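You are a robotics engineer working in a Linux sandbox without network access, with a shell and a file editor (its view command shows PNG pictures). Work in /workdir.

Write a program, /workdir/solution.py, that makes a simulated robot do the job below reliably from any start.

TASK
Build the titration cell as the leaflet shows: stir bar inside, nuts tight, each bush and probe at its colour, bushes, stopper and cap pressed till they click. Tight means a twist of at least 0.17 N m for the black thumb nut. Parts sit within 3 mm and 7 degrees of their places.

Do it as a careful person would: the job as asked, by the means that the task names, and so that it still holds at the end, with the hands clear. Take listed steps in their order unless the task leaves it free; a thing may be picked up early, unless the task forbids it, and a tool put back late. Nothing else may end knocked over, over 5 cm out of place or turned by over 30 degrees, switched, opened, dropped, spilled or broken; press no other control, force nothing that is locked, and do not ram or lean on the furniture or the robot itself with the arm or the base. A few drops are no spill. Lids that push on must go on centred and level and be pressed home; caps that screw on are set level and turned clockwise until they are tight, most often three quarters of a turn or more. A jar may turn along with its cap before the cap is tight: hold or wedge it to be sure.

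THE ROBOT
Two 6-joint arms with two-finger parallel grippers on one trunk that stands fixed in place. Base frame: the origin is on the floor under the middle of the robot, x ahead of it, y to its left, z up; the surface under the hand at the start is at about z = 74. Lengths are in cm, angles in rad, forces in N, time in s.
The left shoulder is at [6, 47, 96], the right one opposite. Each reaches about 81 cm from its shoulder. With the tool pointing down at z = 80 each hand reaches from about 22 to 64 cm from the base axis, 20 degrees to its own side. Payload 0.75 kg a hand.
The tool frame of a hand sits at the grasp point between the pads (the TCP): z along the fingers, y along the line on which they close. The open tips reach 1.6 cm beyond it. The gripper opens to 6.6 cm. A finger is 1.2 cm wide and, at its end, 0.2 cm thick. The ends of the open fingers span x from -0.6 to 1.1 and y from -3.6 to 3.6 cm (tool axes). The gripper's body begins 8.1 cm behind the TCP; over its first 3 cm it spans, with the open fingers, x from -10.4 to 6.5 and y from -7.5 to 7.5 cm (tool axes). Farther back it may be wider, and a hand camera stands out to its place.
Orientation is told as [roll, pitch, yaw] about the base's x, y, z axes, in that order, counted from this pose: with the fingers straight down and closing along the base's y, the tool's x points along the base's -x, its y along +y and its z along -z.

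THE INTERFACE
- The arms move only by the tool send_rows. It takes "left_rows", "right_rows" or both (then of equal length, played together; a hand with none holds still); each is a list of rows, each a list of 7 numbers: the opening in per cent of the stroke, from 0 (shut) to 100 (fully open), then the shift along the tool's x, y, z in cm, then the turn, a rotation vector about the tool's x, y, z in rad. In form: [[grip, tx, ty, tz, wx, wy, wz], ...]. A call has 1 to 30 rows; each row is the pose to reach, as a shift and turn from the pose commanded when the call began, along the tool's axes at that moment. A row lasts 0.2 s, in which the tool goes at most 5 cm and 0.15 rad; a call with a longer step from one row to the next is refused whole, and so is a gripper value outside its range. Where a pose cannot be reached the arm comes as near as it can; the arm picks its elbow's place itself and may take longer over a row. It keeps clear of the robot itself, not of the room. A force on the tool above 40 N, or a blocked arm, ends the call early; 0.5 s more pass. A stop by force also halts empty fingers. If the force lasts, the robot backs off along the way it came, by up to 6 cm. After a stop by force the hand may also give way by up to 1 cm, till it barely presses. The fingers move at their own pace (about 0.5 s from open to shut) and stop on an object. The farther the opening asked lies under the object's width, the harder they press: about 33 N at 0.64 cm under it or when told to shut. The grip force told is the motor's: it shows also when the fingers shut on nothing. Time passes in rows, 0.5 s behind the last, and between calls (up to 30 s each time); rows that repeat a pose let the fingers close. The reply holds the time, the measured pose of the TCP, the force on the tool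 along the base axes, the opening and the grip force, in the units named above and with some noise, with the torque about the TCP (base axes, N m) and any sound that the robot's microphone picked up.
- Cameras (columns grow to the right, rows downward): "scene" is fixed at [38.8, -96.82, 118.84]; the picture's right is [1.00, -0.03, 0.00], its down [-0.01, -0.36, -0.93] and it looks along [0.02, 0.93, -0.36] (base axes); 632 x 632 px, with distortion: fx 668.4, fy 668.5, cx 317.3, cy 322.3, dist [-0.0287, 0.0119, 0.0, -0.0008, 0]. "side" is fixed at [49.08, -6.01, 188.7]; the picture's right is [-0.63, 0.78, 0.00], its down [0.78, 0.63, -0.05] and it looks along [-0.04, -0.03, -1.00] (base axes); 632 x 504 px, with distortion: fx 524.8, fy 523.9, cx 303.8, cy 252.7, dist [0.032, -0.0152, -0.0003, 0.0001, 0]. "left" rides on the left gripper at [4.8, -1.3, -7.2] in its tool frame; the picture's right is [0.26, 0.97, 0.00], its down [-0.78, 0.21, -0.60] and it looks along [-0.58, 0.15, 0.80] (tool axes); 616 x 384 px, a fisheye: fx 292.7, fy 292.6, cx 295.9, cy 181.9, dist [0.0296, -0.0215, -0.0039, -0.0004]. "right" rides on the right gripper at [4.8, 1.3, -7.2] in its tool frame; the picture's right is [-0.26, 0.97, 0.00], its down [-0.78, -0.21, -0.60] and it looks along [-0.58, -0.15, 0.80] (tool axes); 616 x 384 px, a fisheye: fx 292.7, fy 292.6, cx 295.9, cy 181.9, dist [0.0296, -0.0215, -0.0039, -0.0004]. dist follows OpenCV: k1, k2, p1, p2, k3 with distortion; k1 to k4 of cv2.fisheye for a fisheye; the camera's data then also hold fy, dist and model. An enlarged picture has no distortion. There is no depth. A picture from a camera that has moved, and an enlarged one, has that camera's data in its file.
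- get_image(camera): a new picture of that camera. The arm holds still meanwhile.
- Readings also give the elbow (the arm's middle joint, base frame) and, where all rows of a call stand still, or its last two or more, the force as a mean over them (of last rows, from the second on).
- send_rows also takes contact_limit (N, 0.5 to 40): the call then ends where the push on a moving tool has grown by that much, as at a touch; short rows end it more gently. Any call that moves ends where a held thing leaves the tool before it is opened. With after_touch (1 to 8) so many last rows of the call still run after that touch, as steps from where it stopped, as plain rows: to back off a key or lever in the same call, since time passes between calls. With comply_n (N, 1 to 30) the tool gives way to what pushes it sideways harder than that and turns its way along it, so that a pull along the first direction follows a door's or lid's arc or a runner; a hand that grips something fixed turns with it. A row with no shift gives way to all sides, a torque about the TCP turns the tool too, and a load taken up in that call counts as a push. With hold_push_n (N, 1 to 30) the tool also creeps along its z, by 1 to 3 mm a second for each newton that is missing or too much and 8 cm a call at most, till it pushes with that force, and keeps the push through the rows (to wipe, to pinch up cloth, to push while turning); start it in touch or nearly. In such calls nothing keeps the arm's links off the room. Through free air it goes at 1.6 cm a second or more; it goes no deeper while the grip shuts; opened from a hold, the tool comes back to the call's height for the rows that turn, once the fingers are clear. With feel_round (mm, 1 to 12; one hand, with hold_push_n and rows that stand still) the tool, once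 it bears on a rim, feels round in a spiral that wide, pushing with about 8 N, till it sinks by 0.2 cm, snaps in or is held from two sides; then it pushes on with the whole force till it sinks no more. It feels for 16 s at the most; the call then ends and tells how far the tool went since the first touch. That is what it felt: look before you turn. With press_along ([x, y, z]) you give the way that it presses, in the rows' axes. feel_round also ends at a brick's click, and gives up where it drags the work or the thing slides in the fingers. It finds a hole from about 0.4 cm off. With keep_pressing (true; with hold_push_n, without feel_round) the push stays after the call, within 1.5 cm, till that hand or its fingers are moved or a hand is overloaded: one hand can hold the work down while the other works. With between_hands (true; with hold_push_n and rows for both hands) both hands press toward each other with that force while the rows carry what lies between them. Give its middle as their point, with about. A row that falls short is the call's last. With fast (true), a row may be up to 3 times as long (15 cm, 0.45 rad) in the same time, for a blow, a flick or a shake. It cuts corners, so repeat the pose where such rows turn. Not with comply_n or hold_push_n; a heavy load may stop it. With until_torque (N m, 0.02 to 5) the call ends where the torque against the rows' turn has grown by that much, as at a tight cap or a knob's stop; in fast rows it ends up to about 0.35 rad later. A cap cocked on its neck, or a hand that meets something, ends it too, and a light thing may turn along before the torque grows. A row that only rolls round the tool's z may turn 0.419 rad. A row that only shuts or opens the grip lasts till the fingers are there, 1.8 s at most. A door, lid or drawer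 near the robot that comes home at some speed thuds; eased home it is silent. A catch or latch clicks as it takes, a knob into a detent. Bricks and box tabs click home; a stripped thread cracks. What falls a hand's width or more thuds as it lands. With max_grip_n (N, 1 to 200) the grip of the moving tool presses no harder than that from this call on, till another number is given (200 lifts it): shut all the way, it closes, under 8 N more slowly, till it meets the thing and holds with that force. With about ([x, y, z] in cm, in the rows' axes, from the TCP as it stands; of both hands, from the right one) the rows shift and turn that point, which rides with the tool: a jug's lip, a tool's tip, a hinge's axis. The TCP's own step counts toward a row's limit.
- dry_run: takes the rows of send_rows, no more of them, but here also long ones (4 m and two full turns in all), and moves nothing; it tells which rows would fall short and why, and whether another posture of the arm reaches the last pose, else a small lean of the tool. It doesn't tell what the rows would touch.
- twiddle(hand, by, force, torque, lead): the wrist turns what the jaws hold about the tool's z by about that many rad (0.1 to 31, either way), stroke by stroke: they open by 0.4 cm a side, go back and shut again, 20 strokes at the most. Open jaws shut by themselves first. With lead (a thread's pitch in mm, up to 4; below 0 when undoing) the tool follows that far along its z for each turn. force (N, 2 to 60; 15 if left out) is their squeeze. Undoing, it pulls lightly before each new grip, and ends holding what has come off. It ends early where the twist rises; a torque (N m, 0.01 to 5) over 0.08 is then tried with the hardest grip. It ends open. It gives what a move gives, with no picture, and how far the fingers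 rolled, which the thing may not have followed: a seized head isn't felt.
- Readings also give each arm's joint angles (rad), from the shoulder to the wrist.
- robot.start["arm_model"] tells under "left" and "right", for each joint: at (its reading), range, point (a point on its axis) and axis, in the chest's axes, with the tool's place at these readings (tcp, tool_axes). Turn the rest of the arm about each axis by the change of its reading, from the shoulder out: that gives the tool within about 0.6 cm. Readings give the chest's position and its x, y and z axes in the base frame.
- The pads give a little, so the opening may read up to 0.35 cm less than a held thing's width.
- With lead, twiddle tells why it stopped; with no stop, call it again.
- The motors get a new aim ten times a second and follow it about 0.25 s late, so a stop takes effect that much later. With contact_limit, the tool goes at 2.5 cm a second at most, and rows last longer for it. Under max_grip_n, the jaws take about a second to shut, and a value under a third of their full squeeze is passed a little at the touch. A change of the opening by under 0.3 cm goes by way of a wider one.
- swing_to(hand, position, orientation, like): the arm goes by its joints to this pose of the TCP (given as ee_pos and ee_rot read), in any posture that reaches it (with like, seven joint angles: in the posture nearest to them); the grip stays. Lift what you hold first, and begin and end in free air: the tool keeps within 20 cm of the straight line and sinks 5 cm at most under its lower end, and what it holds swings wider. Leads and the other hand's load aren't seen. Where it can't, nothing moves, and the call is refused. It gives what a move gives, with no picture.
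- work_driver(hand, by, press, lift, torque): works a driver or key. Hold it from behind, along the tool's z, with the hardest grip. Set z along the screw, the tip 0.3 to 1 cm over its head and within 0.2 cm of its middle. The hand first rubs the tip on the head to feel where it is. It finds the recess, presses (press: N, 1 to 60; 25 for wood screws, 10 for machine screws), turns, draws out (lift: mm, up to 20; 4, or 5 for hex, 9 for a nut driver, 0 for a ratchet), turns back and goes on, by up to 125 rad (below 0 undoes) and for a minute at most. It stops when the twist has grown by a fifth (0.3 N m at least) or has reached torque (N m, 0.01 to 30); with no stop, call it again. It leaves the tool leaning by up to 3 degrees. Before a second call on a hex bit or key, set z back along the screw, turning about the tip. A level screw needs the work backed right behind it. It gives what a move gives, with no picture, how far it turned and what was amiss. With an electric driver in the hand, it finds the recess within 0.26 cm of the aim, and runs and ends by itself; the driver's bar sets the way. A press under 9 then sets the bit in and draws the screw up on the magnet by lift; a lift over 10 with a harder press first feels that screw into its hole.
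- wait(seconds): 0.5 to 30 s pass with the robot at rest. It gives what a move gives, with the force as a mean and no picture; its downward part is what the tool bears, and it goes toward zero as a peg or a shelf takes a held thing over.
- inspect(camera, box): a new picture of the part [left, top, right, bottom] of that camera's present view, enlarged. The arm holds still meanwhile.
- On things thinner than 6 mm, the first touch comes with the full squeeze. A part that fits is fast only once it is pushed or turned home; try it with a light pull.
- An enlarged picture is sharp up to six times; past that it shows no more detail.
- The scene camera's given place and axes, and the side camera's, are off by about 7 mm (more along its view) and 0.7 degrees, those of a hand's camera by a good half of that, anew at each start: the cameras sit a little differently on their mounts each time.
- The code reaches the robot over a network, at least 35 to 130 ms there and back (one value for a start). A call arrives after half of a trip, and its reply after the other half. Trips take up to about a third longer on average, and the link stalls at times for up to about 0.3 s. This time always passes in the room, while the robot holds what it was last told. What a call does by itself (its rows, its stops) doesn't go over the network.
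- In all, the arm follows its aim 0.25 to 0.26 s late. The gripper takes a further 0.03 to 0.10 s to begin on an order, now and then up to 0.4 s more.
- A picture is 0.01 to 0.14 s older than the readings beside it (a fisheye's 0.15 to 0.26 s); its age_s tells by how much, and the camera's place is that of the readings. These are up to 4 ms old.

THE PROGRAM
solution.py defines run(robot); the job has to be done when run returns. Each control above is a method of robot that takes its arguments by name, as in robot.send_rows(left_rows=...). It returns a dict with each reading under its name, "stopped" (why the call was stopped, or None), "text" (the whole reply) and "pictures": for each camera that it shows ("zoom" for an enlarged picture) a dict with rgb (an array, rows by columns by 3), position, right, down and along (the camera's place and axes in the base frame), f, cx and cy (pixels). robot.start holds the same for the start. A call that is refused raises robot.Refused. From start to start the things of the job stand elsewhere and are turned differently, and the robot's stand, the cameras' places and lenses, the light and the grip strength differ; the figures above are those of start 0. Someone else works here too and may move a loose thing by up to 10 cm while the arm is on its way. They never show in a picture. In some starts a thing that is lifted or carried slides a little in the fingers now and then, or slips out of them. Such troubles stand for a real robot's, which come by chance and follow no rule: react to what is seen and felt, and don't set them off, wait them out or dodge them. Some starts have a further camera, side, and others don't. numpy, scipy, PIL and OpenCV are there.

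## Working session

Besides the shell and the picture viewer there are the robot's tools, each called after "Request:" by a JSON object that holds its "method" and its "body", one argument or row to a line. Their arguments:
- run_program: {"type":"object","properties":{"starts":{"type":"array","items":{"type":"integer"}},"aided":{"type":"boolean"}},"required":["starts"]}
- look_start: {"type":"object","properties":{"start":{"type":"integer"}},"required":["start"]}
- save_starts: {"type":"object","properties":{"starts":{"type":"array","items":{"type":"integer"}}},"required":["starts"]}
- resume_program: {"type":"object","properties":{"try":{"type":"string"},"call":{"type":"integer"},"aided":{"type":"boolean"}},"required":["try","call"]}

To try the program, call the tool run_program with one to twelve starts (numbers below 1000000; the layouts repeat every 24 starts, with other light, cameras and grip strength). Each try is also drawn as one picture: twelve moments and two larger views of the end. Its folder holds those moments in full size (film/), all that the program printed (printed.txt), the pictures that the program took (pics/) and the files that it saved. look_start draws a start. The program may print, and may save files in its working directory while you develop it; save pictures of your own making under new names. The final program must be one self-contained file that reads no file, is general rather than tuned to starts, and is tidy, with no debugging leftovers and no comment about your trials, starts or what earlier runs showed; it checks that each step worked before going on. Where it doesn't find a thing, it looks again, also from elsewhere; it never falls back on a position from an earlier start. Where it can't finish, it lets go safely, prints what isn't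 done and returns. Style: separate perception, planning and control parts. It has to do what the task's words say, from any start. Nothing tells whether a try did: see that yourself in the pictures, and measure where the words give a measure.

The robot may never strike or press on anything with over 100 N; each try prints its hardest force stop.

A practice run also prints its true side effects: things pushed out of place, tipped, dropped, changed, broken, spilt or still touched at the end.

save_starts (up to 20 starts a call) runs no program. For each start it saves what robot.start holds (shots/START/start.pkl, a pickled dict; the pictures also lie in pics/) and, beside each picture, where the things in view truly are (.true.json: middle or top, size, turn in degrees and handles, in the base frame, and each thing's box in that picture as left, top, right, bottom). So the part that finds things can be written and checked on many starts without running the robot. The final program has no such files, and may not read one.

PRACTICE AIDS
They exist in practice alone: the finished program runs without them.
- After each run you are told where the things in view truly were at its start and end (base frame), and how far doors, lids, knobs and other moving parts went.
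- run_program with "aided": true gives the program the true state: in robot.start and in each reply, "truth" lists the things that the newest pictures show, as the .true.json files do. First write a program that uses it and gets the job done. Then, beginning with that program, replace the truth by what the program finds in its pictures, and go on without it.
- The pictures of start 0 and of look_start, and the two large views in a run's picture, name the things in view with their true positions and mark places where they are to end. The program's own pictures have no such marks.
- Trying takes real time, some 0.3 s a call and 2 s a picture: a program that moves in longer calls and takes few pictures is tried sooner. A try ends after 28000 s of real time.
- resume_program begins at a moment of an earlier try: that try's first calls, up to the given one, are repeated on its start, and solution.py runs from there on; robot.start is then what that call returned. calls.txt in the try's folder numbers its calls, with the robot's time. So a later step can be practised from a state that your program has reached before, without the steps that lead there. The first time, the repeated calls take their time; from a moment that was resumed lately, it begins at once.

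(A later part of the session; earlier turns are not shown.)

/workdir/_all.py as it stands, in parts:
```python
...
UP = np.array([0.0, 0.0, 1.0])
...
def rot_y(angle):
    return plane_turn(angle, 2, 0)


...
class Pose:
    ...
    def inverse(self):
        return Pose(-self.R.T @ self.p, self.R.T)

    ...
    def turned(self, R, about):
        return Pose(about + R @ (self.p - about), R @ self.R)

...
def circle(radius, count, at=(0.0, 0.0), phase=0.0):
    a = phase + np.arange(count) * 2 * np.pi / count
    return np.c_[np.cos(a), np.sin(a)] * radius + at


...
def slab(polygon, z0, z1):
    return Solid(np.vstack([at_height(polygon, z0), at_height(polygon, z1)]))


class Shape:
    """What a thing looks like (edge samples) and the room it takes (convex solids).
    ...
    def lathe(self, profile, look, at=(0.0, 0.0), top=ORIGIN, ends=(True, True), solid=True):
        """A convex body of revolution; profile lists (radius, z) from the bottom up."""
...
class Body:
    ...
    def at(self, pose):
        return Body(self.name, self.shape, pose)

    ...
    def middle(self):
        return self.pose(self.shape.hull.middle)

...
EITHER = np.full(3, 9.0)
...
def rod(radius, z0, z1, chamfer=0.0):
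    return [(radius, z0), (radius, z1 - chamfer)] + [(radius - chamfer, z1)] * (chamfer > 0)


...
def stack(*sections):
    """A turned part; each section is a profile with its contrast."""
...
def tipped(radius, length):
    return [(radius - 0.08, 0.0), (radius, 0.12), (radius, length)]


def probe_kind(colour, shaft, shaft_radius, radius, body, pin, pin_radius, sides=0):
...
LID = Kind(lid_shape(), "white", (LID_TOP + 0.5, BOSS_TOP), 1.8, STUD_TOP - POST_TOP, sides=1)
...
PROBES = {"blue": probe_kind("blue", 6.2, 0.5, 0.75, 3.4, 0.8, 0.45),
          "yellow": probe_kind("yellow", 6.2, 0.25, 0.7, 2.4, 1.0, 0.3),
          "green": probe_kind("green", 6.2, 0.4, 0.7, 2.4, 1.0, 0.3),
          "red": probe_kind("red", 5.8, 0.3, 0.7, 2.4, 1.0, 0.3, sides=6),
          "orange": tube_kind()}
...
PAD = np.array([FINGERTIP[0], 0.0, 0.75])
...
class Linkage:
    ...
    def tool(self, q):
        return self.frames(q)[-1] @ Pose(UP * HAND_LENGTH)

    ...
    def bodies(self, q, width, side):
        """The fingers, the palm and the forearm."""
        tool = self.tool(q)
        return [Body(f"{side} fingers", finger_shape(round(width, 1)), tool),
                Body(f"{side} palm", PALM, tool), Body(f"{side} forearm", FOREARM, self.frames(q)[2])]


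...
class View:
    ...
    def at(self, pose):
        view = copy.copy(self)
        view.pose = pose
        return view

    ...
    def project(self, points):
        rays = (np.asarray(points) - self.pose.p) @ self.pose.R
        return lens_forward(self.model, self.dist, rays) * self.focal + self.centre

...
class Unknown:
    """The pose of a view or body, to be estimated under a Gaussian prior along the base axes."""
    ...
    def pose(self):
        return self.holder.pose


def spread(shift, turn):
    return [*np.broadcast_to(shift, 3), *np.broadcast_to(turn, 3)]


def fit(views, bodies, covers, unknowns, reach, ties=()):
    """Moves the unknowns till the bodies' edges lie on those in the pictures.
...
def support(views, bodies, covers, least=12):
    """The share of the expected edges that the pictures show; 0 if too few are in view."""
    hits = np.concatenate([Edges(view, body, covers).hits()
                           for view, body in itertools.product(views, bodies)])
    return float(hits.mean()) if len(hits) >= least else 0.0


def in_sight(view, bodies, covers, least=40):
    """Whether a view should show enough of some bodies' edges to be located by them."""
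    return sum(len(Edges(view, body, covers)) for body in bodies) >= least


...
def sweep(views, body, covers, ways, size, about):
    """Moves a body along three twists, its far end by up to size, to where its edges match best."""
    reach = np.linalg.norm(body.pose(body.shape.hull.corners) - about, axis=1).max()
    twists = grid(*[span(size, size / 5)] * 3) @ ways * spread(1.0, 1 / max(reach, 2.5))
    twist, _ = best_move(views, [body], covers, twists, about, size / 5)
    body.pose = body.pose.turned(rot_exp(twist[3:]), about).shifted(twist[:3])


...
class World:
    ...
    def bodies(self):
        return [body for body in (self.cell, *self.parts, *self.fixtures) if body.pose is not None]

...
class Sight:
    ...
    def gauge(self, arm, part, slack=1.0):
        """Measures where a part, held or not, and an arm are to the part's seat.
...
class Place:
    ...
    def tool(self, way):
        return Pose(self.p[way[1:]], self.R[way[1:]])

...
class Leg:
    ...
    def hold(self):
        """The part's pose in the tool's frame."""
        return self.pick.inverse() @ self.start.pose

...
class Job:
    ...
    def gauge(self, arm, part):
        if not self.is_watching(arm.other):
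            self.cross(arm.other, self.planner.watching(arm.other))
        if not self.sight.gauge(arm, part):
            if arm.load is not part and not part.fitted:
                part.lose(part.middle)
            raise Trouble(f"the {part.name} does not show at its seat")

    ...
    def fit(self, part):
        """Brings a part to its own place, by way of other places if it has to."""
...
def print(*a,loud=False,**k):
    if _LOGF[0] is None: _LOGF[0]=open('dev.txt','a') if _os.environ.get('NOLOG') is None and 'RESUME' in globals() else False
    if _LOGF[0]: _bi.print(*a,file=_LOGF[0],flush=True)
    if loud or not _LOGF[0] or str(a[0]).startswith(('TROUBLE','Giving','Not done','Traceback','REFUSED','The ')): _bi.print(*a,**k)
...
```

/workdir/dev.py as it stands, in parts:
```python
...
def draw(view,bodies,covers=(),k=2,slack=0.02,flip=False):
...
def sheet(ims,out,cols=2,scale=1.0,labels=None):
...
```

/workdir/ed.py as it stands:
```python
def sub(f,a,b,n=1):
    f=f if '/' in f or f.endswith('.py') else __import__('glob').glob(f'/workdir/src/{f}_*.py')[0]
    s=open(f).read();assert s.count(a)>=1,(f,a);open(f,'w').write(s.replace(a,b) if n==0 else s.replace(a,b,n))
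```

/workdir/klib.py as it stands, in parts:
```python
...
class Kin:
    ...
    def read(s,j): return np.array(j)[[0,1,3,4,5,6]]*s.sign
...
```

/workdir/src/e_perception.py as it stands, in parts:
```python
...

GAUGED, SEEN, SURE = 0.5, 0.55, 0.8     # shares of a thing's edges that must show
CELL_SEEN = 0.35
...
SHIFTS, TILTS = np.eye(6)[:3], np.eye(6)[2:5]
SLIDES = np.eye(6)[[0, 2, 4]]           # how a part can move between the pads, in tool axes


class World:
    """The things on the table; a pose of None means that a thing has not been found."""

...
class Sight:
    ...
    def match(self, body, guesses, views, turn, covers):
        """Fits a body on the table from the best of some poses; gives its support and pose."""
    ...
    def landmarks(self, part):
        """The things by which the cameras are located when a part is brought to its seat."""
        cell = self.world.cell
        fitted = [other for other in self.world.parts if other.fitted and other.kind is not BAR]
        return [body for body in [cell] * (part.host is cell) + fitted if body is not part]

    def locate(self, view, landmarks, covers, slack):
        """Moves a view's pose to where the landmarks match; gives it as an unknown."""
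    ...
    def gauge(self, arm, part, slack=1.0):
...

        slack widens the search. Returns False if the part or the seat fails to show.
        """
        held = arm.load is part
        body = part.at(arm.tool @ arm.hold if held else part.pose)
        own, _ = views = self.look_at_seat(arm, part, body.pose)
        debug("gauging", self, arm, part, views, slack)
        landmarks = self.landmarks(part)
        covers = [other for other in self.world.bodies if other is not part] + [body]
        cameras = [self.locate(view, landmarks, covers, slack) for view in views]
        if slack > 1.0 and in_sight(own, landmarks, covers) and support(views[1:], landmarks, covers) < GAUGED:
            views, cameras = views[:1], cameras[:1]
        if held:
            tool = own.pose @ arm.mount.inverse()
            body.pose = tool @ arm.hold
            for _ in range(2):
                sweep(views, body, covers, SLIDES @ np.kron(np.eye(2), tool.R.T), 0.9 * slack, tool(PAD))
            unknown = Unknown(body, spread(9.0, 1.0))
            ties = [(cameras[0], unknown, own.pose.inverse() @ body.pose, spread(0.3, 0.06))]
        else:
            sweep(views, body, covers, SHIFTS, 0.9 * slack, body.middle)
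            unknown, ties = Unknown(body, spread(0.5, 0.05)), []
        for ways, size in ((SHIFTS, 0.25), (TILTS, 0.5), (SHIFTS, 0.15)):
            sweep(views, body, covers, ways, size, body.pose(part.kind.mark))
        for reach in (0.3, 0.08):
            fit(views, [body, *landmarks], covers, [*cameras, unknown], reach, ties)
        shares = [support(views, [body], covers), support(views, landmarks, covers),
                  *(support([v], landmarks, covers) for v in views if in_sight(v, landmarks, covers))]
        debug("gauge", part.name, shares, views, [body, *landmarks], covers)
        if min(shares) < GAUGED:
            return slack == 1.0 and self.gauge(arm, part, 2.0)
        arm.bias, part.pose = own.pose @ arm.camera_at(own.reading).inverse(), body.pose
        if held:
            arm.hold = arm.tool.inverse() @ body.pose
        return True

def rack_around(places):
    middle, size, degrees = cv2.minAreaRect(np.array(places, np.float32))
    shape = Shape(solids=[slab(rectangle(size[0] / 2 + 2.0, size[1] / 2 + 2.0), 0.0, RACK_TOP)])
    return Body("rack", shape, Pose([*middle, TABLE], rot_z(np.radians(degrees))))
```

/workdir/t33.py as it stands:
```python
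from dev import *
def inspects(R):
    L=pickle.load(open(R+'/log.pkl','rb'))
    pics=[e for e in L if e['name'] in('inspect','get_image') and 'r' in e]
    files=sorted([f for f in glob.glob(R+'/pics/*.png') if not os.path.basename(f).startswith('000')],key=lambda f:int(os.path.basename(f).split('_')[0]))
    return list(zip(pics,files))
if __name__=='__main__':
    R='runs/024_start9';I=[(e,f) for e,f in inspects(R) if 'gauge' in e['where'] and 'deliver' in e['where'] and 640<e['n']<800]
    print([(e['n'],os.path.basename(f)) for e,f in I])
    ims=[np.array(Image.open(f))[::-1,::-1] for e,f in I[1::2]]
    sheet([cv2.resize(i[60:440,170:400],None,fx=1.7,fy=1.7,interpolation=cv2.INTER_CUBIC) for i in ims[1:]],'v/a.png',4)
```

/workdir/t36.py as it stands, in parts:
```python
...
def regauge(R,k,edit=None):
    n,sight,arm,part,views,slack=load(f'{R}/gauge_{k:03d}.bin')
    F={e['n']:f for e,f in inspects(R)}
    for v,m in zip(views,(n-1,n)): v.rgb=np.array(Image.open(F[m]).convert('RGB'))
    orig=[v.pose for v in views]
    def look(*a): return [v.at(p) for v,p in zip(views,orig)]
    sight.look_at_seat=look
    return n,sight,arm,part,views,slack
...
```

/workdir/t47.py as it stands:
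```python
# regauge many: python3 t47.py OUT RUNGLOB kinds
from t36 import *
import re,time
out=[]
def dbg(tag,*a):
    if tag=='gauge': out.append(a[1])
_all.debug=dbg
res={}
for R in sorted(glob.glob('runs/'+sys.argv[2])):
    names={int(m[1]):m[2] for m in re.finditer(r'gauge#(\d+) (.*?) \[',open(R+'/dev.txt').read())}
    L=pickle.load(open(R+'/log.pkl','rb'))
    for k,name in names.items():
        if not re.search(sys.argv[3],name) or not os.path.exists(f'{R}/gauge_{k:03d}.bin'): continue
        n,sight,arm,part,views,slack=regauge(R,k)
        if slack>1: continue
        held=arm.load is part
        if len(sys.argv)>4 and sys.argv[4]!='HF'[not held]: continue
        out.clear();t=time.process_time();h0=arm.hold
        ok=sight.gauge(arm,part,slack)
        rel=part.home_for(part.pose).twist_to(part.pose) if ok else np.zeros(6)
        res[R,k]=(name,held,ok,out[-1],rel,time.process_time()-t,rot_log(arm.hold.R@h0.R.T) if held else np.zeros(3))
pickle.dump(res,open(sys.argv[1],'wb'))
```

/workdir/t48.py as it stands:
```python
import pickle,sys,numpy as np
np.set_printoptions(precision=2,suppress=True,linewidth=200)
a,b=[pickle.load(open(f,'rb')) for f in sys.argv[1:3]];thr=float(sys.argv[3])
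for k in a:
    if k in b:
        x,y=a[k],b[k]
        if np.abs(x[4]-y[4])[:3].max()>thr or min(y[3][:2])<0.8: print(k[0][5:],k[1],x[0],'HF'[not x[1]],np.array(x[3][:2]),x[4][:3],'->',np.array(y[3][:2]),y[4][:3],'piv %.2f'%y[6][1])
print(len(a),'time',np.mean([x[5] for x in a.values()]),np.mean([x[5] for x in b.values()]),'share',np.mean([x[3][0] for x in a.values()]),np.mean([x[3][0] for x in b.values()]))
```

```bash
cd /workdir && sed -i 's/^import re,time/import re,time,_all/' t47.py; export OMP_NUM_THREADS=1; time (timeout 550 python3 t47.py /tmp/p_old.pkl '027_*' probe H & timeout 550 python3 t47.py /tmp/n_old.pkl '02[79]_*' nut; wait)
cat > /tmp/e.py <<'E'
from ed import sub
s=open('src/e_perception.py').read()
a=s.index("        covers = [other for other in self.world.bodies if other is not part] + [body]\n")
b=s.index("        shares = [support(views, [body], covers), support(views, landmarks, covers),")
s=s[:a]+'''        covers = [other for other in self.world.bodies if other is not part] + [body]
        cameras = [self.locate(view, landmarks, covers, slack) for view in views]
        if slack > 1.0 and in_sight(own, landmarks, covers) and support(views[1:], landmarks, covers) < GAUGED:
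            views, cameras = views[:1], cameras[:1]
        if held:
            body.pose = trace_held(views, part, covers, own.pose @ arm.mount.inverse(), arm.hold, slack)
            unknown = Unknown(body, spread(9.0, 1.0))
            ties = [(cameras[0], unknown, own.pose.inverse() @ body.pose, spread(0.3, 0.06))]
        else:
            sweep(views, body, covers, SHIFTS, 0.9 * slack, body.middle)
            unknown, ties = Unknown(body, spread(0.5, 0.05)), []
            trace(views, body, covers, part.kind.mark)
        afloat = [Unknown(lid, LID_PLAY) for lid in landmarks[1:] if lid.kind is LID]
        for reach in (0.3, 0.08):
            fit(views, [body, *landmarks], covers, [*cameras, unknown, *afloat], reach, ties)
'''+s[b:]
s=s.replace('''def rack_around(places):''','''def trace(views, body, covers, mark):
    """Moves a body that is nearly right, about a point of it, to where its edges match best."""
    for ways, size in ((SHIFTS, 0.25), (TILTS, 0.5), (SHIFTS, 0.15)):
        sweep(views, body, covers, ways, size, body.pose(mark))


def trace_held(views, part, covers, tool, hold, slack):
    """The pose of a part that may have slid and swivelled between the pads."""
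    found = []
    for swivel in SWIVELS:
        body = part.at(tool @ hold.turned(rot_y(swivel), PAD))
        for _ in range(2):
            sweep(views, body, covers, SLIDES @ np.kron(np.eye(2), tool.R.T), 0.9 * slack, tool(PAD))
        trace(views, body, covers, part.kind.mark)
        fit(views, [body], covers, [Unknown(body, spread(0.3, 0.06))], 0.2)
        found.append((support(views, [body], covers), body.pose))
        if found[-1][0] > DOUBTLESS:
            break
    return max(found, key=lambda match: match[0])[1]


def rack_around(places):''')
s=s.replace("GAUGED, SEEN, SURE = 0.5, 0.55, 0.8     # shares of a thing's edges that must show","GAUGED, SEEN, SURE, DOUBTLESS = 0.5, 0.55, 0.8, 0.9     # shares of a thing's edges that must show")
s=s.replace('''in tool axes

''','''in tool axes
SWIVELS = [0.0, 0.1, -0.1, 0.2, -0.2, 0.35, -0.35]
LID_PLAY = spread((0.1, 0.1, 0.01), (0.002, 0.002, 0.01))

''',1)
open('src/e_perception.py','w').write(s)
E
python3 /tmp/e.py; sed -n 1,16p src/e_perception.py
```

```text
# ======================================================================================
# Perception: calibrating the arms, finding the things and gauging what is held
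# ======================================================================================

GAUGED, SEEN, SURE, DOUBTLESS = 0.5, 0.55, 0.8, 0.9     # shares of a thing's edges that must show
CELL_SEEN = 0.35
LIKELY = 0.67                           # such a share, together with the merit of the colour
MAP_PITCH = 0.4
SHIFTS, TILTS = np.eye(6)[:3], np.eye(6)[2:5]
SLIDES = np.eye(6)[[0, 2, 4]]           # how a part can move between the pads, in tool axes
SWIVELS = [0.0, 0.1, -0.1, 0.2, -0.2, 0.35, -0.35]
LID_PLAY = spread((0.1, 0.1, 0.01), (0.002, 0.002, 0.01))


class World:
    """The things on the table; a pose of None means that a thing has not been found."""
real	2m55.230s
user	4m46.207s
sys	0m20.433s
```

```bash
cd /workdir && export OMP_NUM_THREADS=1; time (timeout 570 python3 t47.py /tmp/p_new.pkl '027_*' probe H & sleep 3; timeout 570 python3 t47.py /tmp/n_new.pkl '02[79]_*' nut; wait); python3 t48.py /tmp/p_old.pkl /tmp/p_new.pkl 0.06;  python3 t48.py /tmp/n_old.pkl /tmp/n_new.pkl 0.04
```

```text
027_start1 44 green probe H [0.87 0.8 ] [-0.34  0.11  7.5 ] -> [0.87 0.8 ] [-0.34  0.1   7.28] piv -0.00
027_start1 50 red probe H [0.95 0.79] [-0.13  0.13  7.07] -> [0.95 0.79] [-0.13  0.13  7.07] piv -0.01
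027_start10 38 blue probe H [0.65 0.85] [-1.08 -0.53  7.37] -> [0.7  0.85] [-0.73 -0.36  7.31] piv 0.06
027_start10 40 blue probe H [0.72 0.86] [-0.56 -0.28  7.12] -> [0.74 0.85] [-0.55 -0.28  7.12] piv 0.07
027_start10 41 blue probe H [0.72 0.86] [1.16 0.6  7.63] -> [0.85 0.86] [0.81 0.44 7.58] piv -0.04
027_start12 37 blue probe H [0.95 0.79] [-0.14  0.03  7.63] -> [0.95 0.79] [-0.14  0.03  7.63] piv -0.00
027_start12 40 green probe H [0.88 0.8 ] [-0.13 -0.21  7.53] -> [0.88 0.8 ] [-0.13 -0.21  7.53] piv -0.00
027_start12 46 red probe H [0.73 0.79] [ 0.1  -0.03  7.32] -> [0.86 0.79] [-0.08 -0.18  7.32] piv -0.01
027_start13 35 orange probe H [0.78 0.87] [0.01 0.01 4.14] -> [0.78 0.87] [0.02 0.01 4.14] piv -0.02
027_start13 38 blue probe H [0.7  0.83] [0.07 0.21 7.03] -> [0.69 0.83] [0.06 0.21 7.02] piv -0.04
027_start13 41 green probe H [0.71 0.82] [0.26 0.02 7.72] -> [0.77 0.82] [0.24 0.02 7.57] piv -0.00
027_start13 44 yellow probe H [0.91 0.76] [-0.02  0.07  7.2 ] -> [0.91 0.77] [-0.02  0.07  7.2 ] piv 0.00
027_start13 47 red probe H [0.91 0.77] [ 0.05 -0.02  7.  ] -> [0.91 0.78] [ 0.05 -0.02  7.  ] piv -0.01
027_start14 45 green probe H [0.92 0.78] [-0.08 -0.11  7.26] -> [0.91 0.79] [-0.08 -0.11  7.26] piv 0.01
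027_start14 48 yellow probe H [0.96 0.76] [-0.15 -0.12  7.43] -> [0.96 0.76] [-0.15 -0.12  7.43] piv 0.01
027_start14 51 red probe H [0.91 0.78] [-0.12 -0.16  6.94] -> [0.9  0.78] [-0.12 -0.16  6.94] piv 0.02
027_start6 39 blue probe H [0.73 0.82] [-0.62 -0.49  7.42] -> [0.72 0.82] [-0.62 -0.49  7.42] piv 0.11
027_start7 37 blue probe H [0.74 0.83] [-0.97 -0.67  7.85] -> [0.92 0.83] [0.04 0.07 7.77] piv -0.01
47 time 3.113829497787235 4.393055180276595 share 0.8819209062688834 0.8936709048579767
027_start1 13 right thumb nut H [0.9  0.95] [-0.11 -0.14  1.92] -> [0.89 0.95] [-0.01 -0.11  1.93] piv 0.00
027_start1 14 right thumb nut F [0.87 0.96] [-0.11 -0.03  0.5 ] -> [0.87 0.97] [-0.01 -0.02  0.51] piv 0.00
027_start1 15 right thumb nut F [0.86 0.92] [-0.1  -0.04  0.49] -> [0.86 0.93] [-0.02 -0.07  0.51] piv 0.00
027_start10 11 right thumb nut H [0.85 0.93] [-0.27 -0.29  2.33] -> [0.85 0.95] [-0.22 -0.25  2.34] piv -0.01
027_start10 12 right thumb nut F [0.89 0.98] [-0.06 -0.04  0.49] -> [0.9  0.99] [ 0.01 -0.01  0.5 ] piv 0.00
027_start10 13 right thumb nut F [0.94 0.95] [-0.05 -0.02  0.5 ] -> [0.94 0.95] [-0.01 -0.06  0.52] piv 0.00
027_start12 9 left thumb nut F [0.88 0.91] [-0.06 -0.13  0.03] -> [0.88 0.95] [ 0.   -0.01  0.  ] piv 0.00
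027_start12 11 right thumb nut H [0.86 0.8 ] [-0.04 -0.14  2.03] -> [0.85 0.92] [-0.02  0.03  2.06] piv 0.00
027_start12 12 right thumb nut F [0.92 0.78] [-0.03 -0.12  0.55] -> [0.92 0.93] [0.01 0.03 0.56] piv 0.00
027_start12 13 right thumb nut F [0.91 0.89] [-0.02 -0.13  0.53] -> [0.9  0.92] [-0.   -0.02  0.55] piv 0.00
027_start12 14 right thumb nut F [0.9  0.94] [ 0.05 -0.13  0.04] -> [0.9  0.98] [-0.03 -0.03  0.04] piv 0.00
027_start13 10 left thumb nut F [0.82 0.97] [ 0.03  0.02 -0.01] -> [0.82 0.97] [-0.01  0.01 -0.02] piv 0.00
027_start13 13 right thumb nut F [0.9  0.95] [0.01 0.   0.51] -> [0.89 0.96] [0.1  0.06 0.52] piv 0.00
027_start13 14 right thumb nut F [0.92 0.93] [ 0.01 -0.    0.5 ] -> [0.92 0.93] [-0.03 -0.    0.51] piv 0.00
027_start13 15 right thumb nut F [0.81 0.95] [ 0.06  0.   -0.  ] -> [0.81 0.95] [-0.   -0.01 -0.  ] piv 0.00
027_start14 11 left thumb nut F [0.87 0.82] [-0.06 -0.11  0.06] -> [0.88 0.9 ] [-0.01 -0.04  0.03] piv 0.00
027_start14 13 right thumb nut H [0.87 0.88] [ 0.21 -0.3   2.19] -> [0.88 0.95] [ 0.21 -0.18  2.21] piv -0.00
027_start14 14 right thumb nut H [0.88 0.88] [0.25 0.06 2.5 ] -> [0.88 0.98] [0.25 0.19 2.54] piv 0.11
027_start14 15 right thumb nut H [0.93 0.9 ] [0.24 0.01 2.56] -> [0.92 0.96] [0.24 0.12 2.57] piv -0.03
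027_start14 16 right thumb nut H [0.68 0.91] [ 0.19 -0.    2.58] -> [0.68 0.98] [0.19 0.11 2.61] piv 0.21
027_start14 17 right thumb nut F [0.88 0.91] [ 0.01 -0.12  0.51] -> [0.87 0.96] [ 0.01 -0.01  0.53] piv 0.00
027_start14 19 right thumb nut F [0.83 0.96] [ 0.06 -0.13  0.  ] -> [0.84 0.98] [ 0.   -0.05  0.01] piv 0.00
027_start15 9 left thumb nut F [0.8  0.96] [ 0.04  0.04 -0.  ] -> [0.8  0.96] [-0.    0.01 -0.01] piv 0.00
027_start15 13 right thumb nut F [0.92 0.9 ] [-0.02 -0.01  0.52] -> [0.92 0.91] [0.03 0.01 0.53] piv 0.00
027_start6 12 right thumb nut H [0.9 0.9] [ 0.07 -0.11  1.99] -> [0.9  0.93] [ 0.12 -0.05  2.01] piv -0.00
027_start6 15 right thumb nut F [0.81 0.95] [ 0.07 -0.04 -0.  ] -> [0.83 0.96] [-0.01 -0.04 -0.  ] piv 0.00
027_start7 9 left thumb nut F [0.79 0.97] [-0.01 -0.02 -0.01] -> [0.78 0.97] [-0.03 -0.02 -0.02] piv 0.00
027_start7 11 right thumb nut H [0.82 0.87] [-0.09 -0.01  2.02] -> [0.83 0.95] [0.02 0.07 2.06] piv 0.00
027_start7 12 right thumb nut F [0.9  0.96] [-0.06 -0.05  0.51] -> [0.89 0.98] [0.05 0.03 0.52] piv 0.00
027_start7 13 right thumb nut F [0.91 0.97] [-0.05 -0.05  0.5 ] -> [0.91 0.98] [-0.04  0.01  0.52] piv 0.00
029_start1 15 left thumb nut F [0.92 0.95] [ 0.07 -0.04  0.62] -> [0.91 0.95] [0.01 0.02 0.61] piv 0.00
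029_start1 16 left thumb nut F [0.9  0.95] [-0.04 -0.04  0.01] -> [0.9  0.95] [-0.01 -0.   -0.  ] piv 0.00
029_start1 17 right thumb nut F [0.84 0.87] [ 0.15 -0.07 -0.  ] -> [0.86 0.92] [-0.03 -0.05  0.01] piv 0.00
029_start1 18 right thumb nut F [0.83 0.94] [ 0.17 -0.05 -0.  ] -> [0.84 0.97] [ 0.04 -0.   -0.01] piv 0.00
029_start11 11 right thumb nut H [0.89 0.94] [ 0.13 -0.05  2.41] -> [0.89 0.94] [ 0.1  -0.01  2.42] piv 0.00
029_start12 13 left thumb nut F [0.86 0.94] [-0.11 -0.07  0.02] -> [0.86 0.96] [-0.02  0.01  0.01] piv 0.00
029_start12 14 right thumb nut F [0.92 0.86] [ 0.1  -0.08  0.03] -> [0.92 0.93] [-0.01 -0.04  0.03] piv 0.00
029_start12 15 right thumb nut F [0.88 0.93] [ 0.11 -0.08  0.03] -> [0.88 0.97] [-0.02 -0.03  0.02] piv 0.00
029_start8 12 right thumb nut F [0.92 0.96] [0.02 0.   0.61] -> [0.91 0.97] [ 0.   -0.04  0.61] piv 0.00
103 time 1.2588060756504844 1.6906314950970862 share 0.8798813684215411 0.8793209443674762
real	3m44.302s
user	6m33.338s
sys	0m16.071s
```

```bash
cd /workdir && python3 - <<'E'
import cv2,numpy as np
ims=[cv2.imread(f'runs/027_start{s}/dbg_{k:03d}.jpg') for s,k in((6,39),(10,38),(13,38))]
cv2.imwrite('v/a.png',np.vstack([i[:520] for i in ims]))
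E
```

```text
(no output)
```

View /workdir/v/a.png

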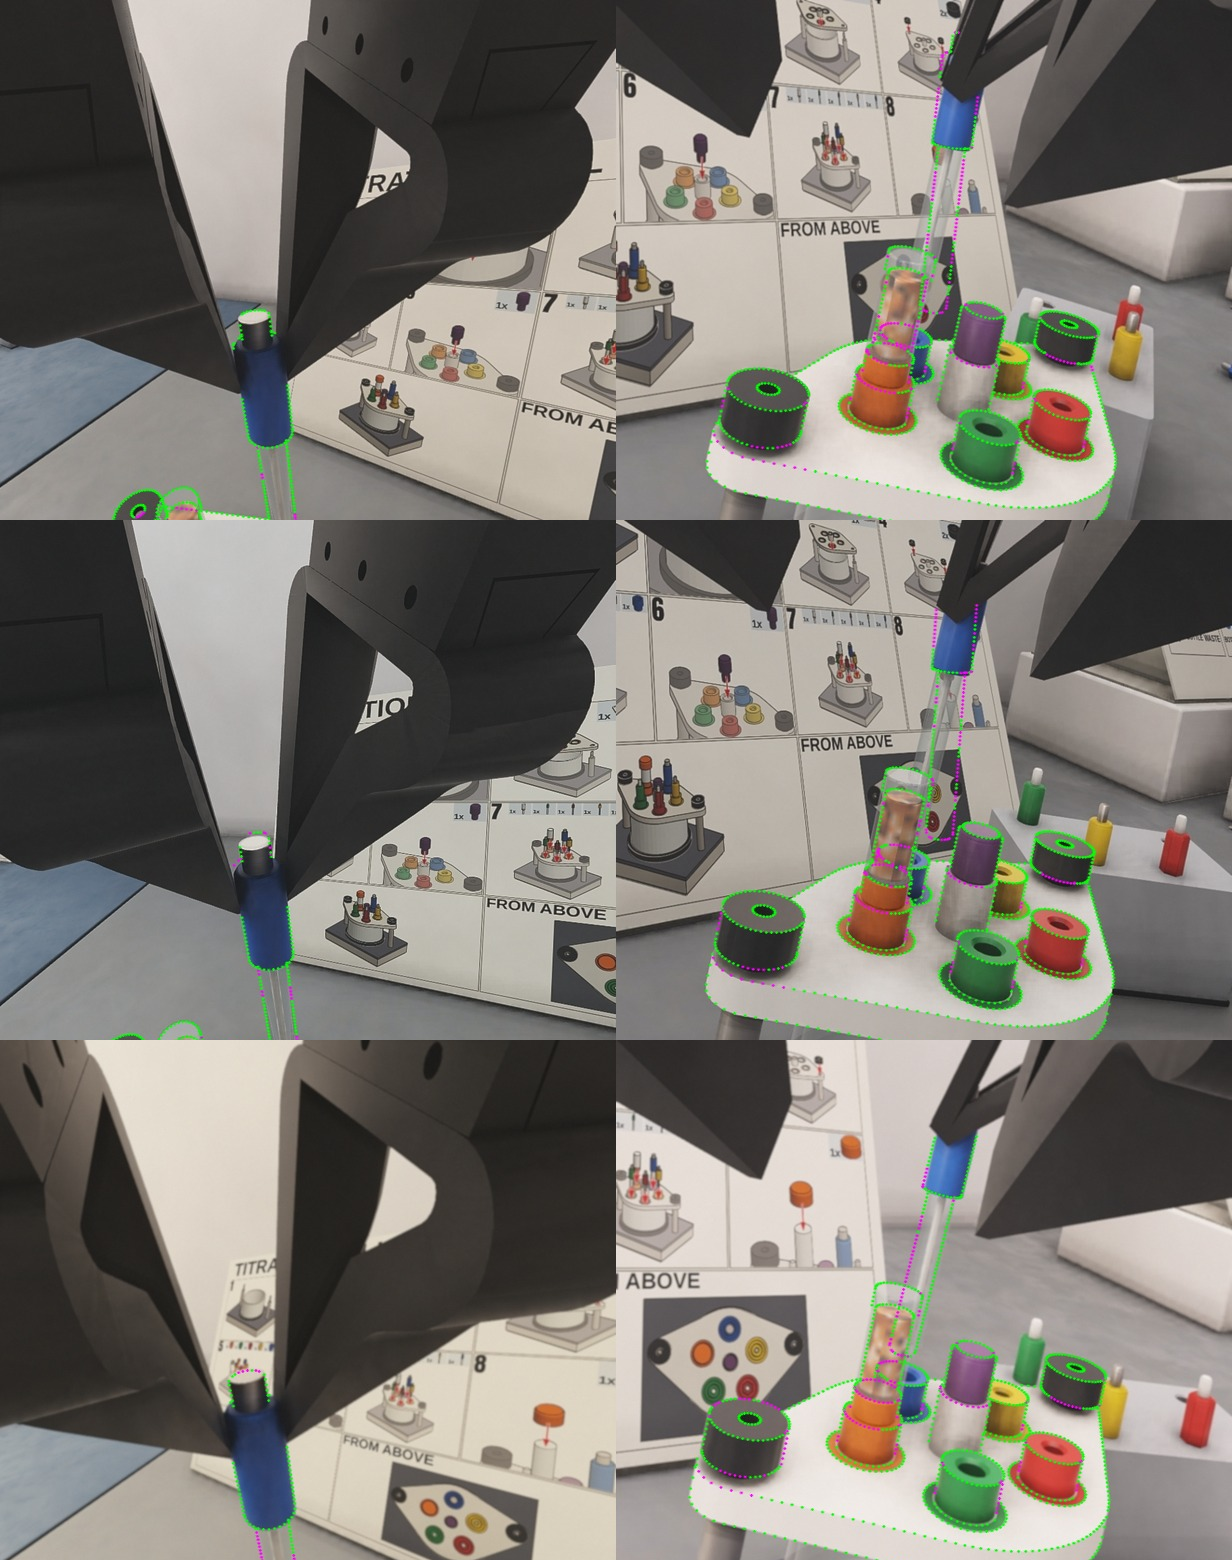

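```bash
cd /workdir && cat > /tmp/z.py <<'E'
import sys;sys.path.insert(0,'/workdir')
from t36 import *
ims=[]
for R,k in(('027_start13',38),('027_start12',37),('027_start7',39),('027_start13',41),('027_start12',46)):
    n,sight,arm,part,views,slack=regauge('runs/'+R,k)
    for v in views:
        c=v.project((arm.tool@arm.hold)(UP*3.5)).astype(int);c=np.clip(c,(60,130),(616-60,616-130))
        ims.append(cv2.resize(v.rgb[c[1]-130:c[1]+130,c[0]-60:c[0]+60][::-1,::-1],None,fx=2.6,fy=2.6,interpolation=cv2.INTER_CUBIC))
sheet(ims[::2]+ims[1::2],'v/a.png',5)
E
python3 /tmp/z.py
```

```text
(no output)
```

View /workdir/v/a.png

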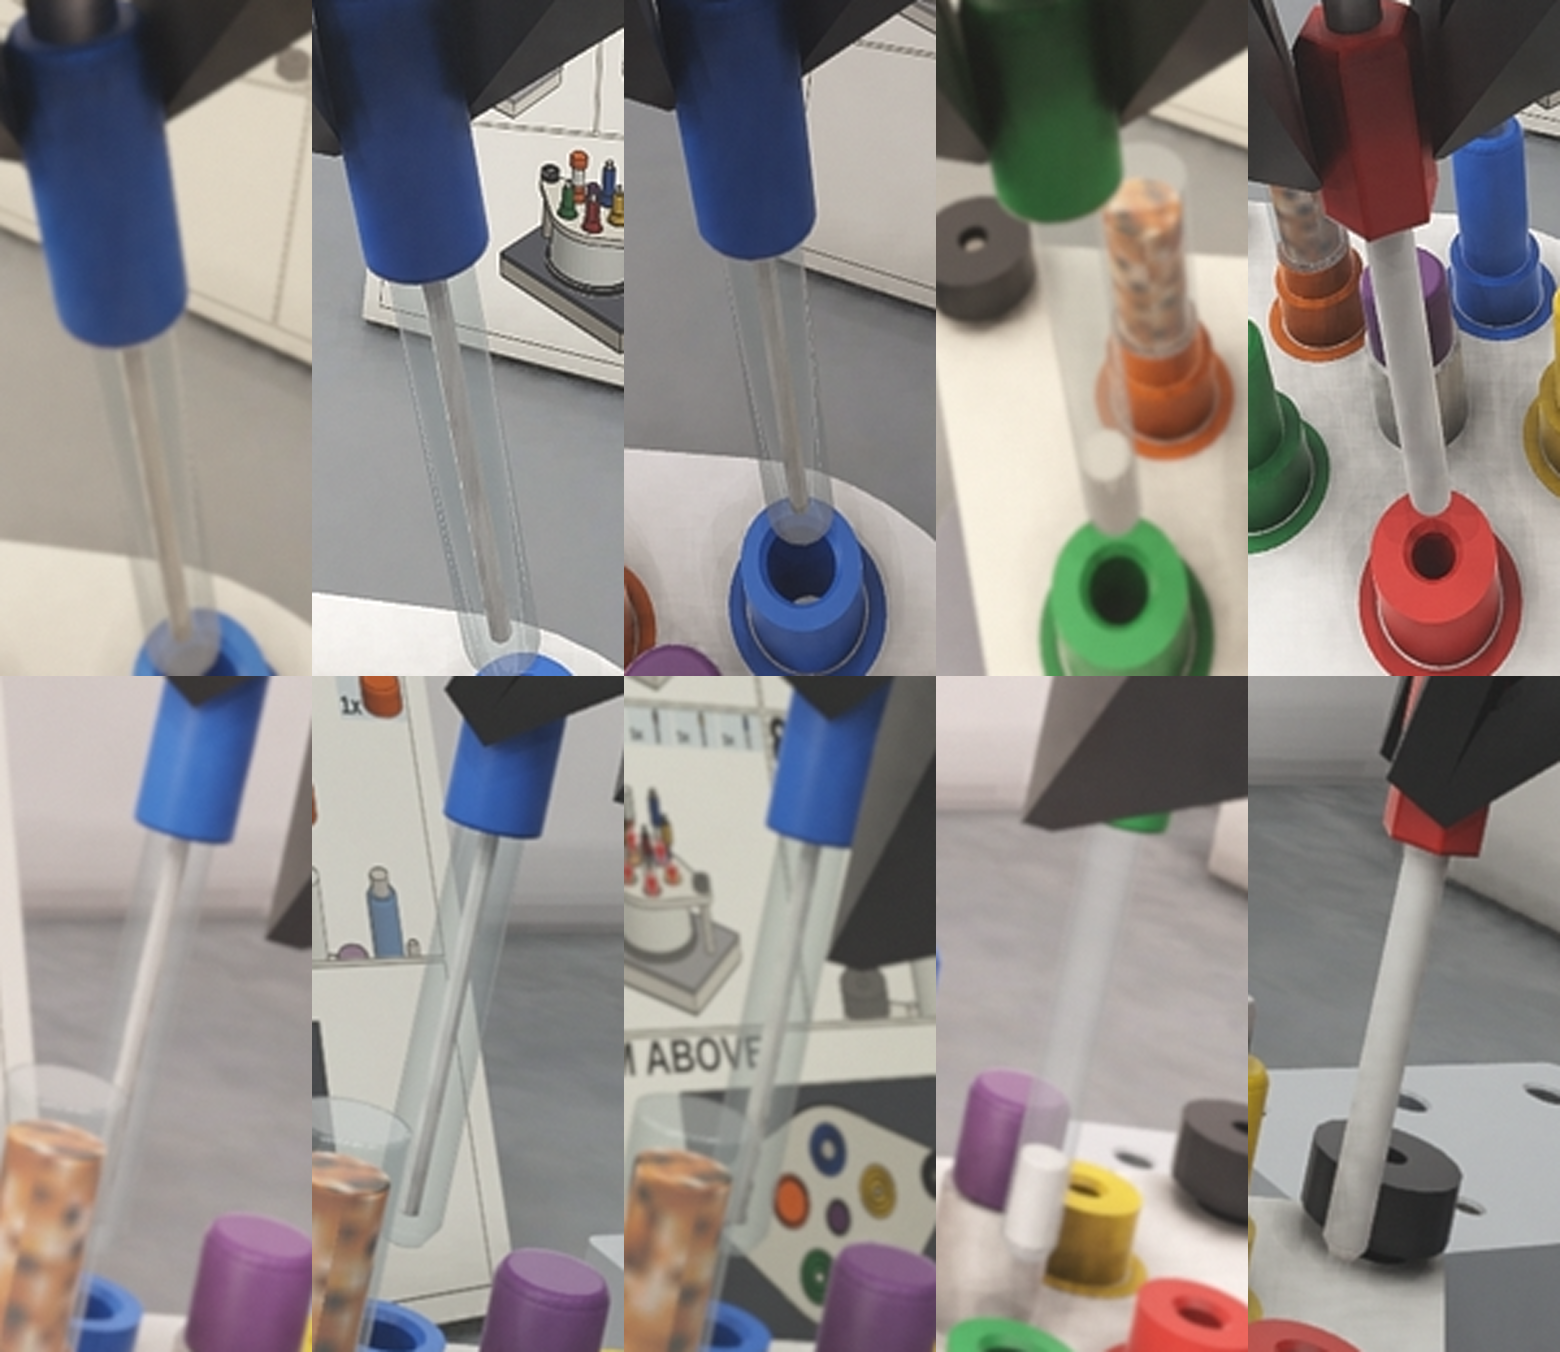

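```bash
cd /workdir; sed -n 140,344p src/a_geometry.py; grep -n "def trace" -A22 src/e_perception.py | head -50
```

```text
    def __init__(self, corners):
        hull = ConvexHull(np.asarray(corners, float))
        self.corners, self.faces = hull.points[hull.vertices], hull.points[hull.simplices]
        self.planes = np.unique(hull.equations.round(6), axis=0)
        self.middle = (self.corners.min(0) + self.corners.max(0)) / 2
        self.radius = np.linalg.norm(self.corners - self.middle, axis=1).max()

    def distance(self, points):
        """Signed distance; it errs on the short side near corners."""
        return (points @ self.planes[:, :3].T + self.planes[:, 3]).max(-1)

    def surface(self, spacing):
        """Its corners, and points all over its faces about spacing apart."""
        points = [self.corners]
        for face in self.faces:
            count = int(2 * np.ptp(face, axis=0).max() / spacing) + 1
            shares = grid(range(count + 1), range(count + 1))
            shares = shares[shares.sum(1) <= count] / count
            points.append(face[0] + shares @ (face[1:] - face[0]))
        points = np.vstack(points)
        _, first = np.unique((points / spacing).round(), axis=0, return_index=True)
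        return points[np.union1d(first, np.arange(len(self.corners)))]

    def hides(self, eye, points, grow):
        """Which of the points lie behind the solid, grown by a margin, as seen from eye."""
        rays = points - eye
        slope = rays @ self.planes[:, :3].T
        slope[np.abs(slope) < 1e-9] = 1e-9
        t = -(self.planes[:, :3] @ eye + self.planes[:, 3] - grow) / slope
        enter = np.where(slope < 0, t, 0.0).max(1)
        leave = np.where(slope > 0, t, 1.0).min(1)
        return enter < np.minimum(leave, 1 - 0.03 / np.linalg.norm(rays, axis=1))


def circle(radius, count, at=(0.0, 0.0), phase=0.0):
    a = phase + np.arange(count) * 2 * np.pi / count
    return np.c_[np.cos(a), np.sin(a)] * radius + at


def rectangle(half_x, half_y, at=(0.0, 0.0), rounding=0.0):
    signs = np.array([[1, 1], [-1, 1], [-1, -1], [1, -1]])
    centres = signs * [half_x - rounding, half_y - rounding] + at
    if not rounding:
        return centres
    return outline(np.vstack([circle(rounding, 12, c) for c in centres]))


def outline(points):
    return points[ConvexHull(points).vertices]


def at_height(points, z):
    return np.c_[points, np.full(len(points), z)]


def slab(polygon, z0, z1):
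    return Solid(np.vstack([at_height(polygon, z0), at_height(polygon, z1)]))


class Shape:
    """What a thing looks like (edge samples) and the room it takes (convex solids).

    An edge sample holds its point, its tangent, the normals of the two faces that meet in
    it, and two contrasts as RGB weights: the thing against its background, for when the
    edge is an outline, and the first face against the second, for when both are seen.
    Solids hide what lies behind them or within their halo; glass only takes room.
    """

    def __init__(self, spacing=0.1, solids=(), halo=0.05):
        self.spacing, self.halo = spacing, halo
        self.edges = np.zeros((0, 6, 3))
        self.solids, self.glass = list(solids), []

    @cached_property
    def hull(self):
        return Solid(np.vstack([solid.corners for solid in self.solids + self.glass]))

    @cached_property
    def skin(self):
        return np.vstack([solid.surface(0.6) for solid in self.solids + self.glass])

    def add_edges(self, points, tangent, first, second, look, crease=ORIGIN):
        columns = np.broadcast_arrays(points, tangent, unit(first), unit(second), look, crease)
        self.edges = np.concatenate([self.edges, np.stack(columns, 1)])
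        return self

    def line(self, a, b, first, second, look, crease=ORIGIN):
        a, b = np.array(a, float), np.array(b, float)
        count = max(1, round(np.linalg.norm(b - a) / self.spacing))
        points = a + (b - a) * ((np.arange(count) + 0.5) / count)[:, None]
        return self.add_edges(points, unit(b - a), first, second, look, crease)

    def rim(self, radius, z, first, second, look, crease=ORIGIN, at=(0.0, 0.0)):
        """A level circle between two faces whose normals are given as (radial, upward)."""
        count = int(np.clip(2 * np.pi * radius / self.spacing, 20, 120))
        radial = at_height(circle(1.0, count), 0.0)
        return self.add_edges(radial * radius + [*at, z], np.cross(UP, radial),
                              radial * first[0] + UP * first[1],
                              radial * second[0] + UP * second[1], look, crease)

    def paint(self, radius, z, contrast, at=(0.0, 0.0)):
        """A circle on a level face, with the contrast of its inside against its outside."""
        return self.rim(radius, z, (-0.01, 1), (0.01, 1), ORIGIN, contrast, at)

    def lathe(self, profile, look, at=(0.0, 0.0), top=ORIGIN, ends=(True, True), solid=True):
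        """A convex body of revolution; profile lists (radius, z) from the bottom up."""
        profile = np.array(profile, float)
        steps = np.diff(profile, axis=0)
        normals = [(0, -1), *unit(steps[:, ::-1] * [1, -1]), (0, 1)]
        last = len(profile) - 1
        for k, (radius, z) in enumerate(profile):
            if (k > 0 or ends[0]) and (k < last or ends[1]):
                self.rim(radius, z, normals[k + 1], normals[k], look,
                         top if k == last else ORIGIN, at)
        sides = 40
        spokes = at_height(circle(1.0, sides), 0.0)
        before, after = (at_height(circle(1.0, sides, phase=s * np.pi / sides), 0.0)
                         for s in (-1, 1))
        for (r0, z0), (r1, z1), (out, up) in zip(profile, profile[1:], normals[1:]):
            if z1 - z0 > 0.25:
                for spoke, a, b in zip(spokes, before, after):
                    self.line(spoke * r0 + [*at, z0], spoke * r1 + [*at, z1],
                              a * out + UP * up, b * out + UP * up, look)
        if solid:
            self.solids.append(Solid(np.vstack([at_height(circle(r, 16, at), z)
                                                for r, z in profile])))
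        return self

    def loft(self, lower, upper, look, top=ORIGIN, rims=(None, None)):
        """A convex body between two level polygons (n x 3) that run anticlockwise."""
        normals = unit(np.cross(np.roll(lower, -1, 0) - lower, upper - lower))
        below, above = (look if rim is None else rim for rim in rims)
        for k, normal in enumerate(normals):
            following = (k + 1) % len(lower)
            self.line(upper[k], upper[following], UP, normal, above, top)
            self.line(lower[k], lower[following], normal, -UP, below)
            self.line(lower[k], upper[k], normals[k - 1], normal, look)
        self.solids.append(Solid(np.vstack([lower, upper])))
        return self

    def prism(self, polygon, z0, z1, look, top=ORIGIN, rims=(None, None)):
        return self.loft(at_height(polygon, z0), at_height(polygon, z1), look, top, rims)

    def finished(self):
        """Drops the samples that have no contrast to look for."""
        self.edges = self.edges[np.abs(self.edges[:, 4:]).sum((1, 2)) > 0]
        return self


class Body:
    """A shape at a place."""

    def __init__(self, name, shape, pose=None):
        self.name, self.shape, self.pose = name, shape, pose

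    def at(self, pose):
        return Body(self.name, self.shape, pose)

    @property
    def middle(self):
        return self.pose(self.shape.hull.middle)

    @property
    def top(self):
        return self.pose(self.shape.hull.corners)[:, 2].max()

    @property
    def bottom(self):
        return self.pose(self.shape.hull.corners)[:, 2].min()

    def gaps(self, points, most):
        """How far each point lies from the body, counted up to most."""
        gaps = np.full(len(points), float(most))
        hull = self.shape.hull
        near = np.flatnonzero(((points - self.middle) ** 2).sum(1) < (hull.radius + most) ** 2)
        if len(near):
            local = (points[near] - self.pose.p) @ self.pose.R
            for solid in self.shape.solids + self.shape.glass:
                gaps[near] = np.minimum(gaps[near], solid.distance(local))
        return gaps

    def gap_to(self, other, most):
        """How far two bodies lie apart, counted up to most."""
        pairs = (self, other), (other, self)
        for a, b in pairs:
            if a.shape.hull.distance((b.middle - a.pose.p) @ a.pose.R) > b.shape.hull.radius + most:
                return most
        return min(a.gaps(b.pose(b.shape.skin), most).min() for a, b in pairs)

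    def hides(self, eye, points, grow):
        hidden = np.zeros(len(points), bool)
        eye, points = (eye - self.pose.p) @ self.pose.R, (points - self.pose.p) @ self.pose.R
        rays = unit(points - eye)

        def in_line(solid):
            offset = solid.middle - eye
            return offset @ offset - (rays @ offset) ** 2 < (solid.radius + 2 * abs(grow)) ** 2

        if in_line(self.shape.hull).any():
            for solid in self.shape.solids:
                near = in_line(solid) & ~hidden
                if near.any():
                    hidden[near] = solid.hides(eye, points[near], grow)
        return hidden
402:def trace(views, body, covers, mark):
403-    """Moves a body that is nearly right, about a point of it, to where its edges match best."""
404-    for ways, size in ((SHIFTS, 0.25), (TILTS, 0.5), (SHIFTS, 0.15)):
405-        sweep(views, body, covers, ways, size, body.pose(mark))
406-
407-
408:def trace_held(views, part, covers, tool, hold, slack):
409-    """The pose of a part that may have slid and swivelled between the pads."""
410-    found = []
411-    for swivel in SWIVELS:
412-        body = part.at(tool @ hold.turned(rot_y(swivel), PAD))
413-        for _ in range(2):
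414-            sweep(views, body, covers, SLIDES @ np.kron(np.eye(2), tool.R.T), 0.9 * slack, tool(PAD))
415-        trace(views, body, covers, part.kind.mark)
416-        fit(views, [body], covers, [Unknown(body, spread(0.3, 0.06))], 0.2)
417-        found.append((support(views, [body], covers), body.pose))
418-        if found[-1][0] > DOUBTLESS:
419-            break
420-    return max(found, key=lambda match: match[0])[1]
421-
422-
423-def rack_around(places):
424-    middle, size, degrees = cv2.minAreaRect(np.array(places, np.float32))
425-    shape = Shape(solids=[slab(rectangle(size[0] / 2 + 2.0, size[1] / 2 + 2.0), 0.0, RACK_TOP)])
426-    return Body("rack", shape, Pose([*middle, TABLE], rot_z(np.radians(degrees))))
```

```bash
cd /workdir && cat > /tmp/e.py <<'E'
from ed import sub
sub('b','''def probe_kind(colour, shaft, shaft_radius, radius, body, pin, pin_radius, sides=0):
    top = shaft + body
    shape = stack((tipped(shaft_radius, shaft), EITHER))
''','''def probe_kind(colour, shaft, shaft_radius, radius, body, pin, pin_radius, sides=0, core=None):
    """A probe; core is the profile of what shows inside a shaft of glass."""
    top = shaft + body
    shape = Shape(0.15).lathe(tipped(shaft_radius, shaft), EITHER, ends=(True, False), solid=not core)
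    if core:
        shape.lathe(core, EITHER).glass.append(slab(circle(shaft_radius, 16), 0.0, shaft))
''')
sub('b','0.75, 3.4, 0.8, 0.45),','0.75, 3.4, 0.8, 0.45, core=rod(0.15, 0.4, 6.2)),')
sub('b','6.2, 0.4, 0.7, 2.4, 1.0, 0.3),','6.2, 0.4, 0.7, 2.4, 1.0, 0.3, core=rod(0.34, 0.1, 1.3)),')
sub('b','''    bulk = np.array([ConvexHull(solid.corners).volume for solid in shape.solids])
    weight = bulk @ [solid.middle[2] for solid in shape.solids] / bulk.sum()
''','''    pieces = shape.solids + shape.glass
    weight = np.average([piece.middle[2] for piece in pieces],
                        weights=[ConvexHull(piece.corners).volume for piece in pieces])
''')
E
python3 /tmp/e.py
cat > /tmp/z.py <<'E'
import sys;sys.path.insert(0,'/workdir')
from t36 import *
ims=[]
for R,k in(('027_start13',38),('027_start12',37),('027_start6',39),('027_start13',41),('027_start12',40)):
    n,sight,arm,part,views,slack=regauge('runs/'+R,k)
    print(part.shape is part.kind.shape, part.kind is PROBES[part.kind.colour])
    got=[]
    import _all
    _all.debug=lambda tag,*a: got.append(a) if tag=='gauge' else None
    sight.gauge(arm,part,slack);name,sh,vs,bodies,covers=got[-1];print(sh)
    for v in vs:
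        c=v.project(bodies[0].pose(UP*3.5)).astype(int);c=np.clip(c,(60,130),(616-60,616-130))
        im=draw(v,bodies[:1],covers,k=3)
        ims.append(im[3*(c[1]-130):3*(c[1]+130),3*(c[0]-50):3*(c[0]+50)][::-1,::-1])
sheet(ims[::2]+ims[1::2],'v/a.png',5)
E
python3 /tmp/z.py
```

```text
True True
[0.708803611738149, 0.8265472312703583, 0.7489711934156379, 0.8456852791878172]
True True
[0.9387755102040817, 0.7830109335576114, 0.7989690721649485, 0.7798994974874371]
True True
[0.8677130044843049, 0.8183701657458563, 0.7830802603036876, 0.8348530901722391]
True True
[0.8133802816901409, 0.8131743327654741, 0.7727891156462585, 0.8421052631578947]
True True
[0.88125, 0.8020713463751439, 0.8050847457627118, 0.8]
```

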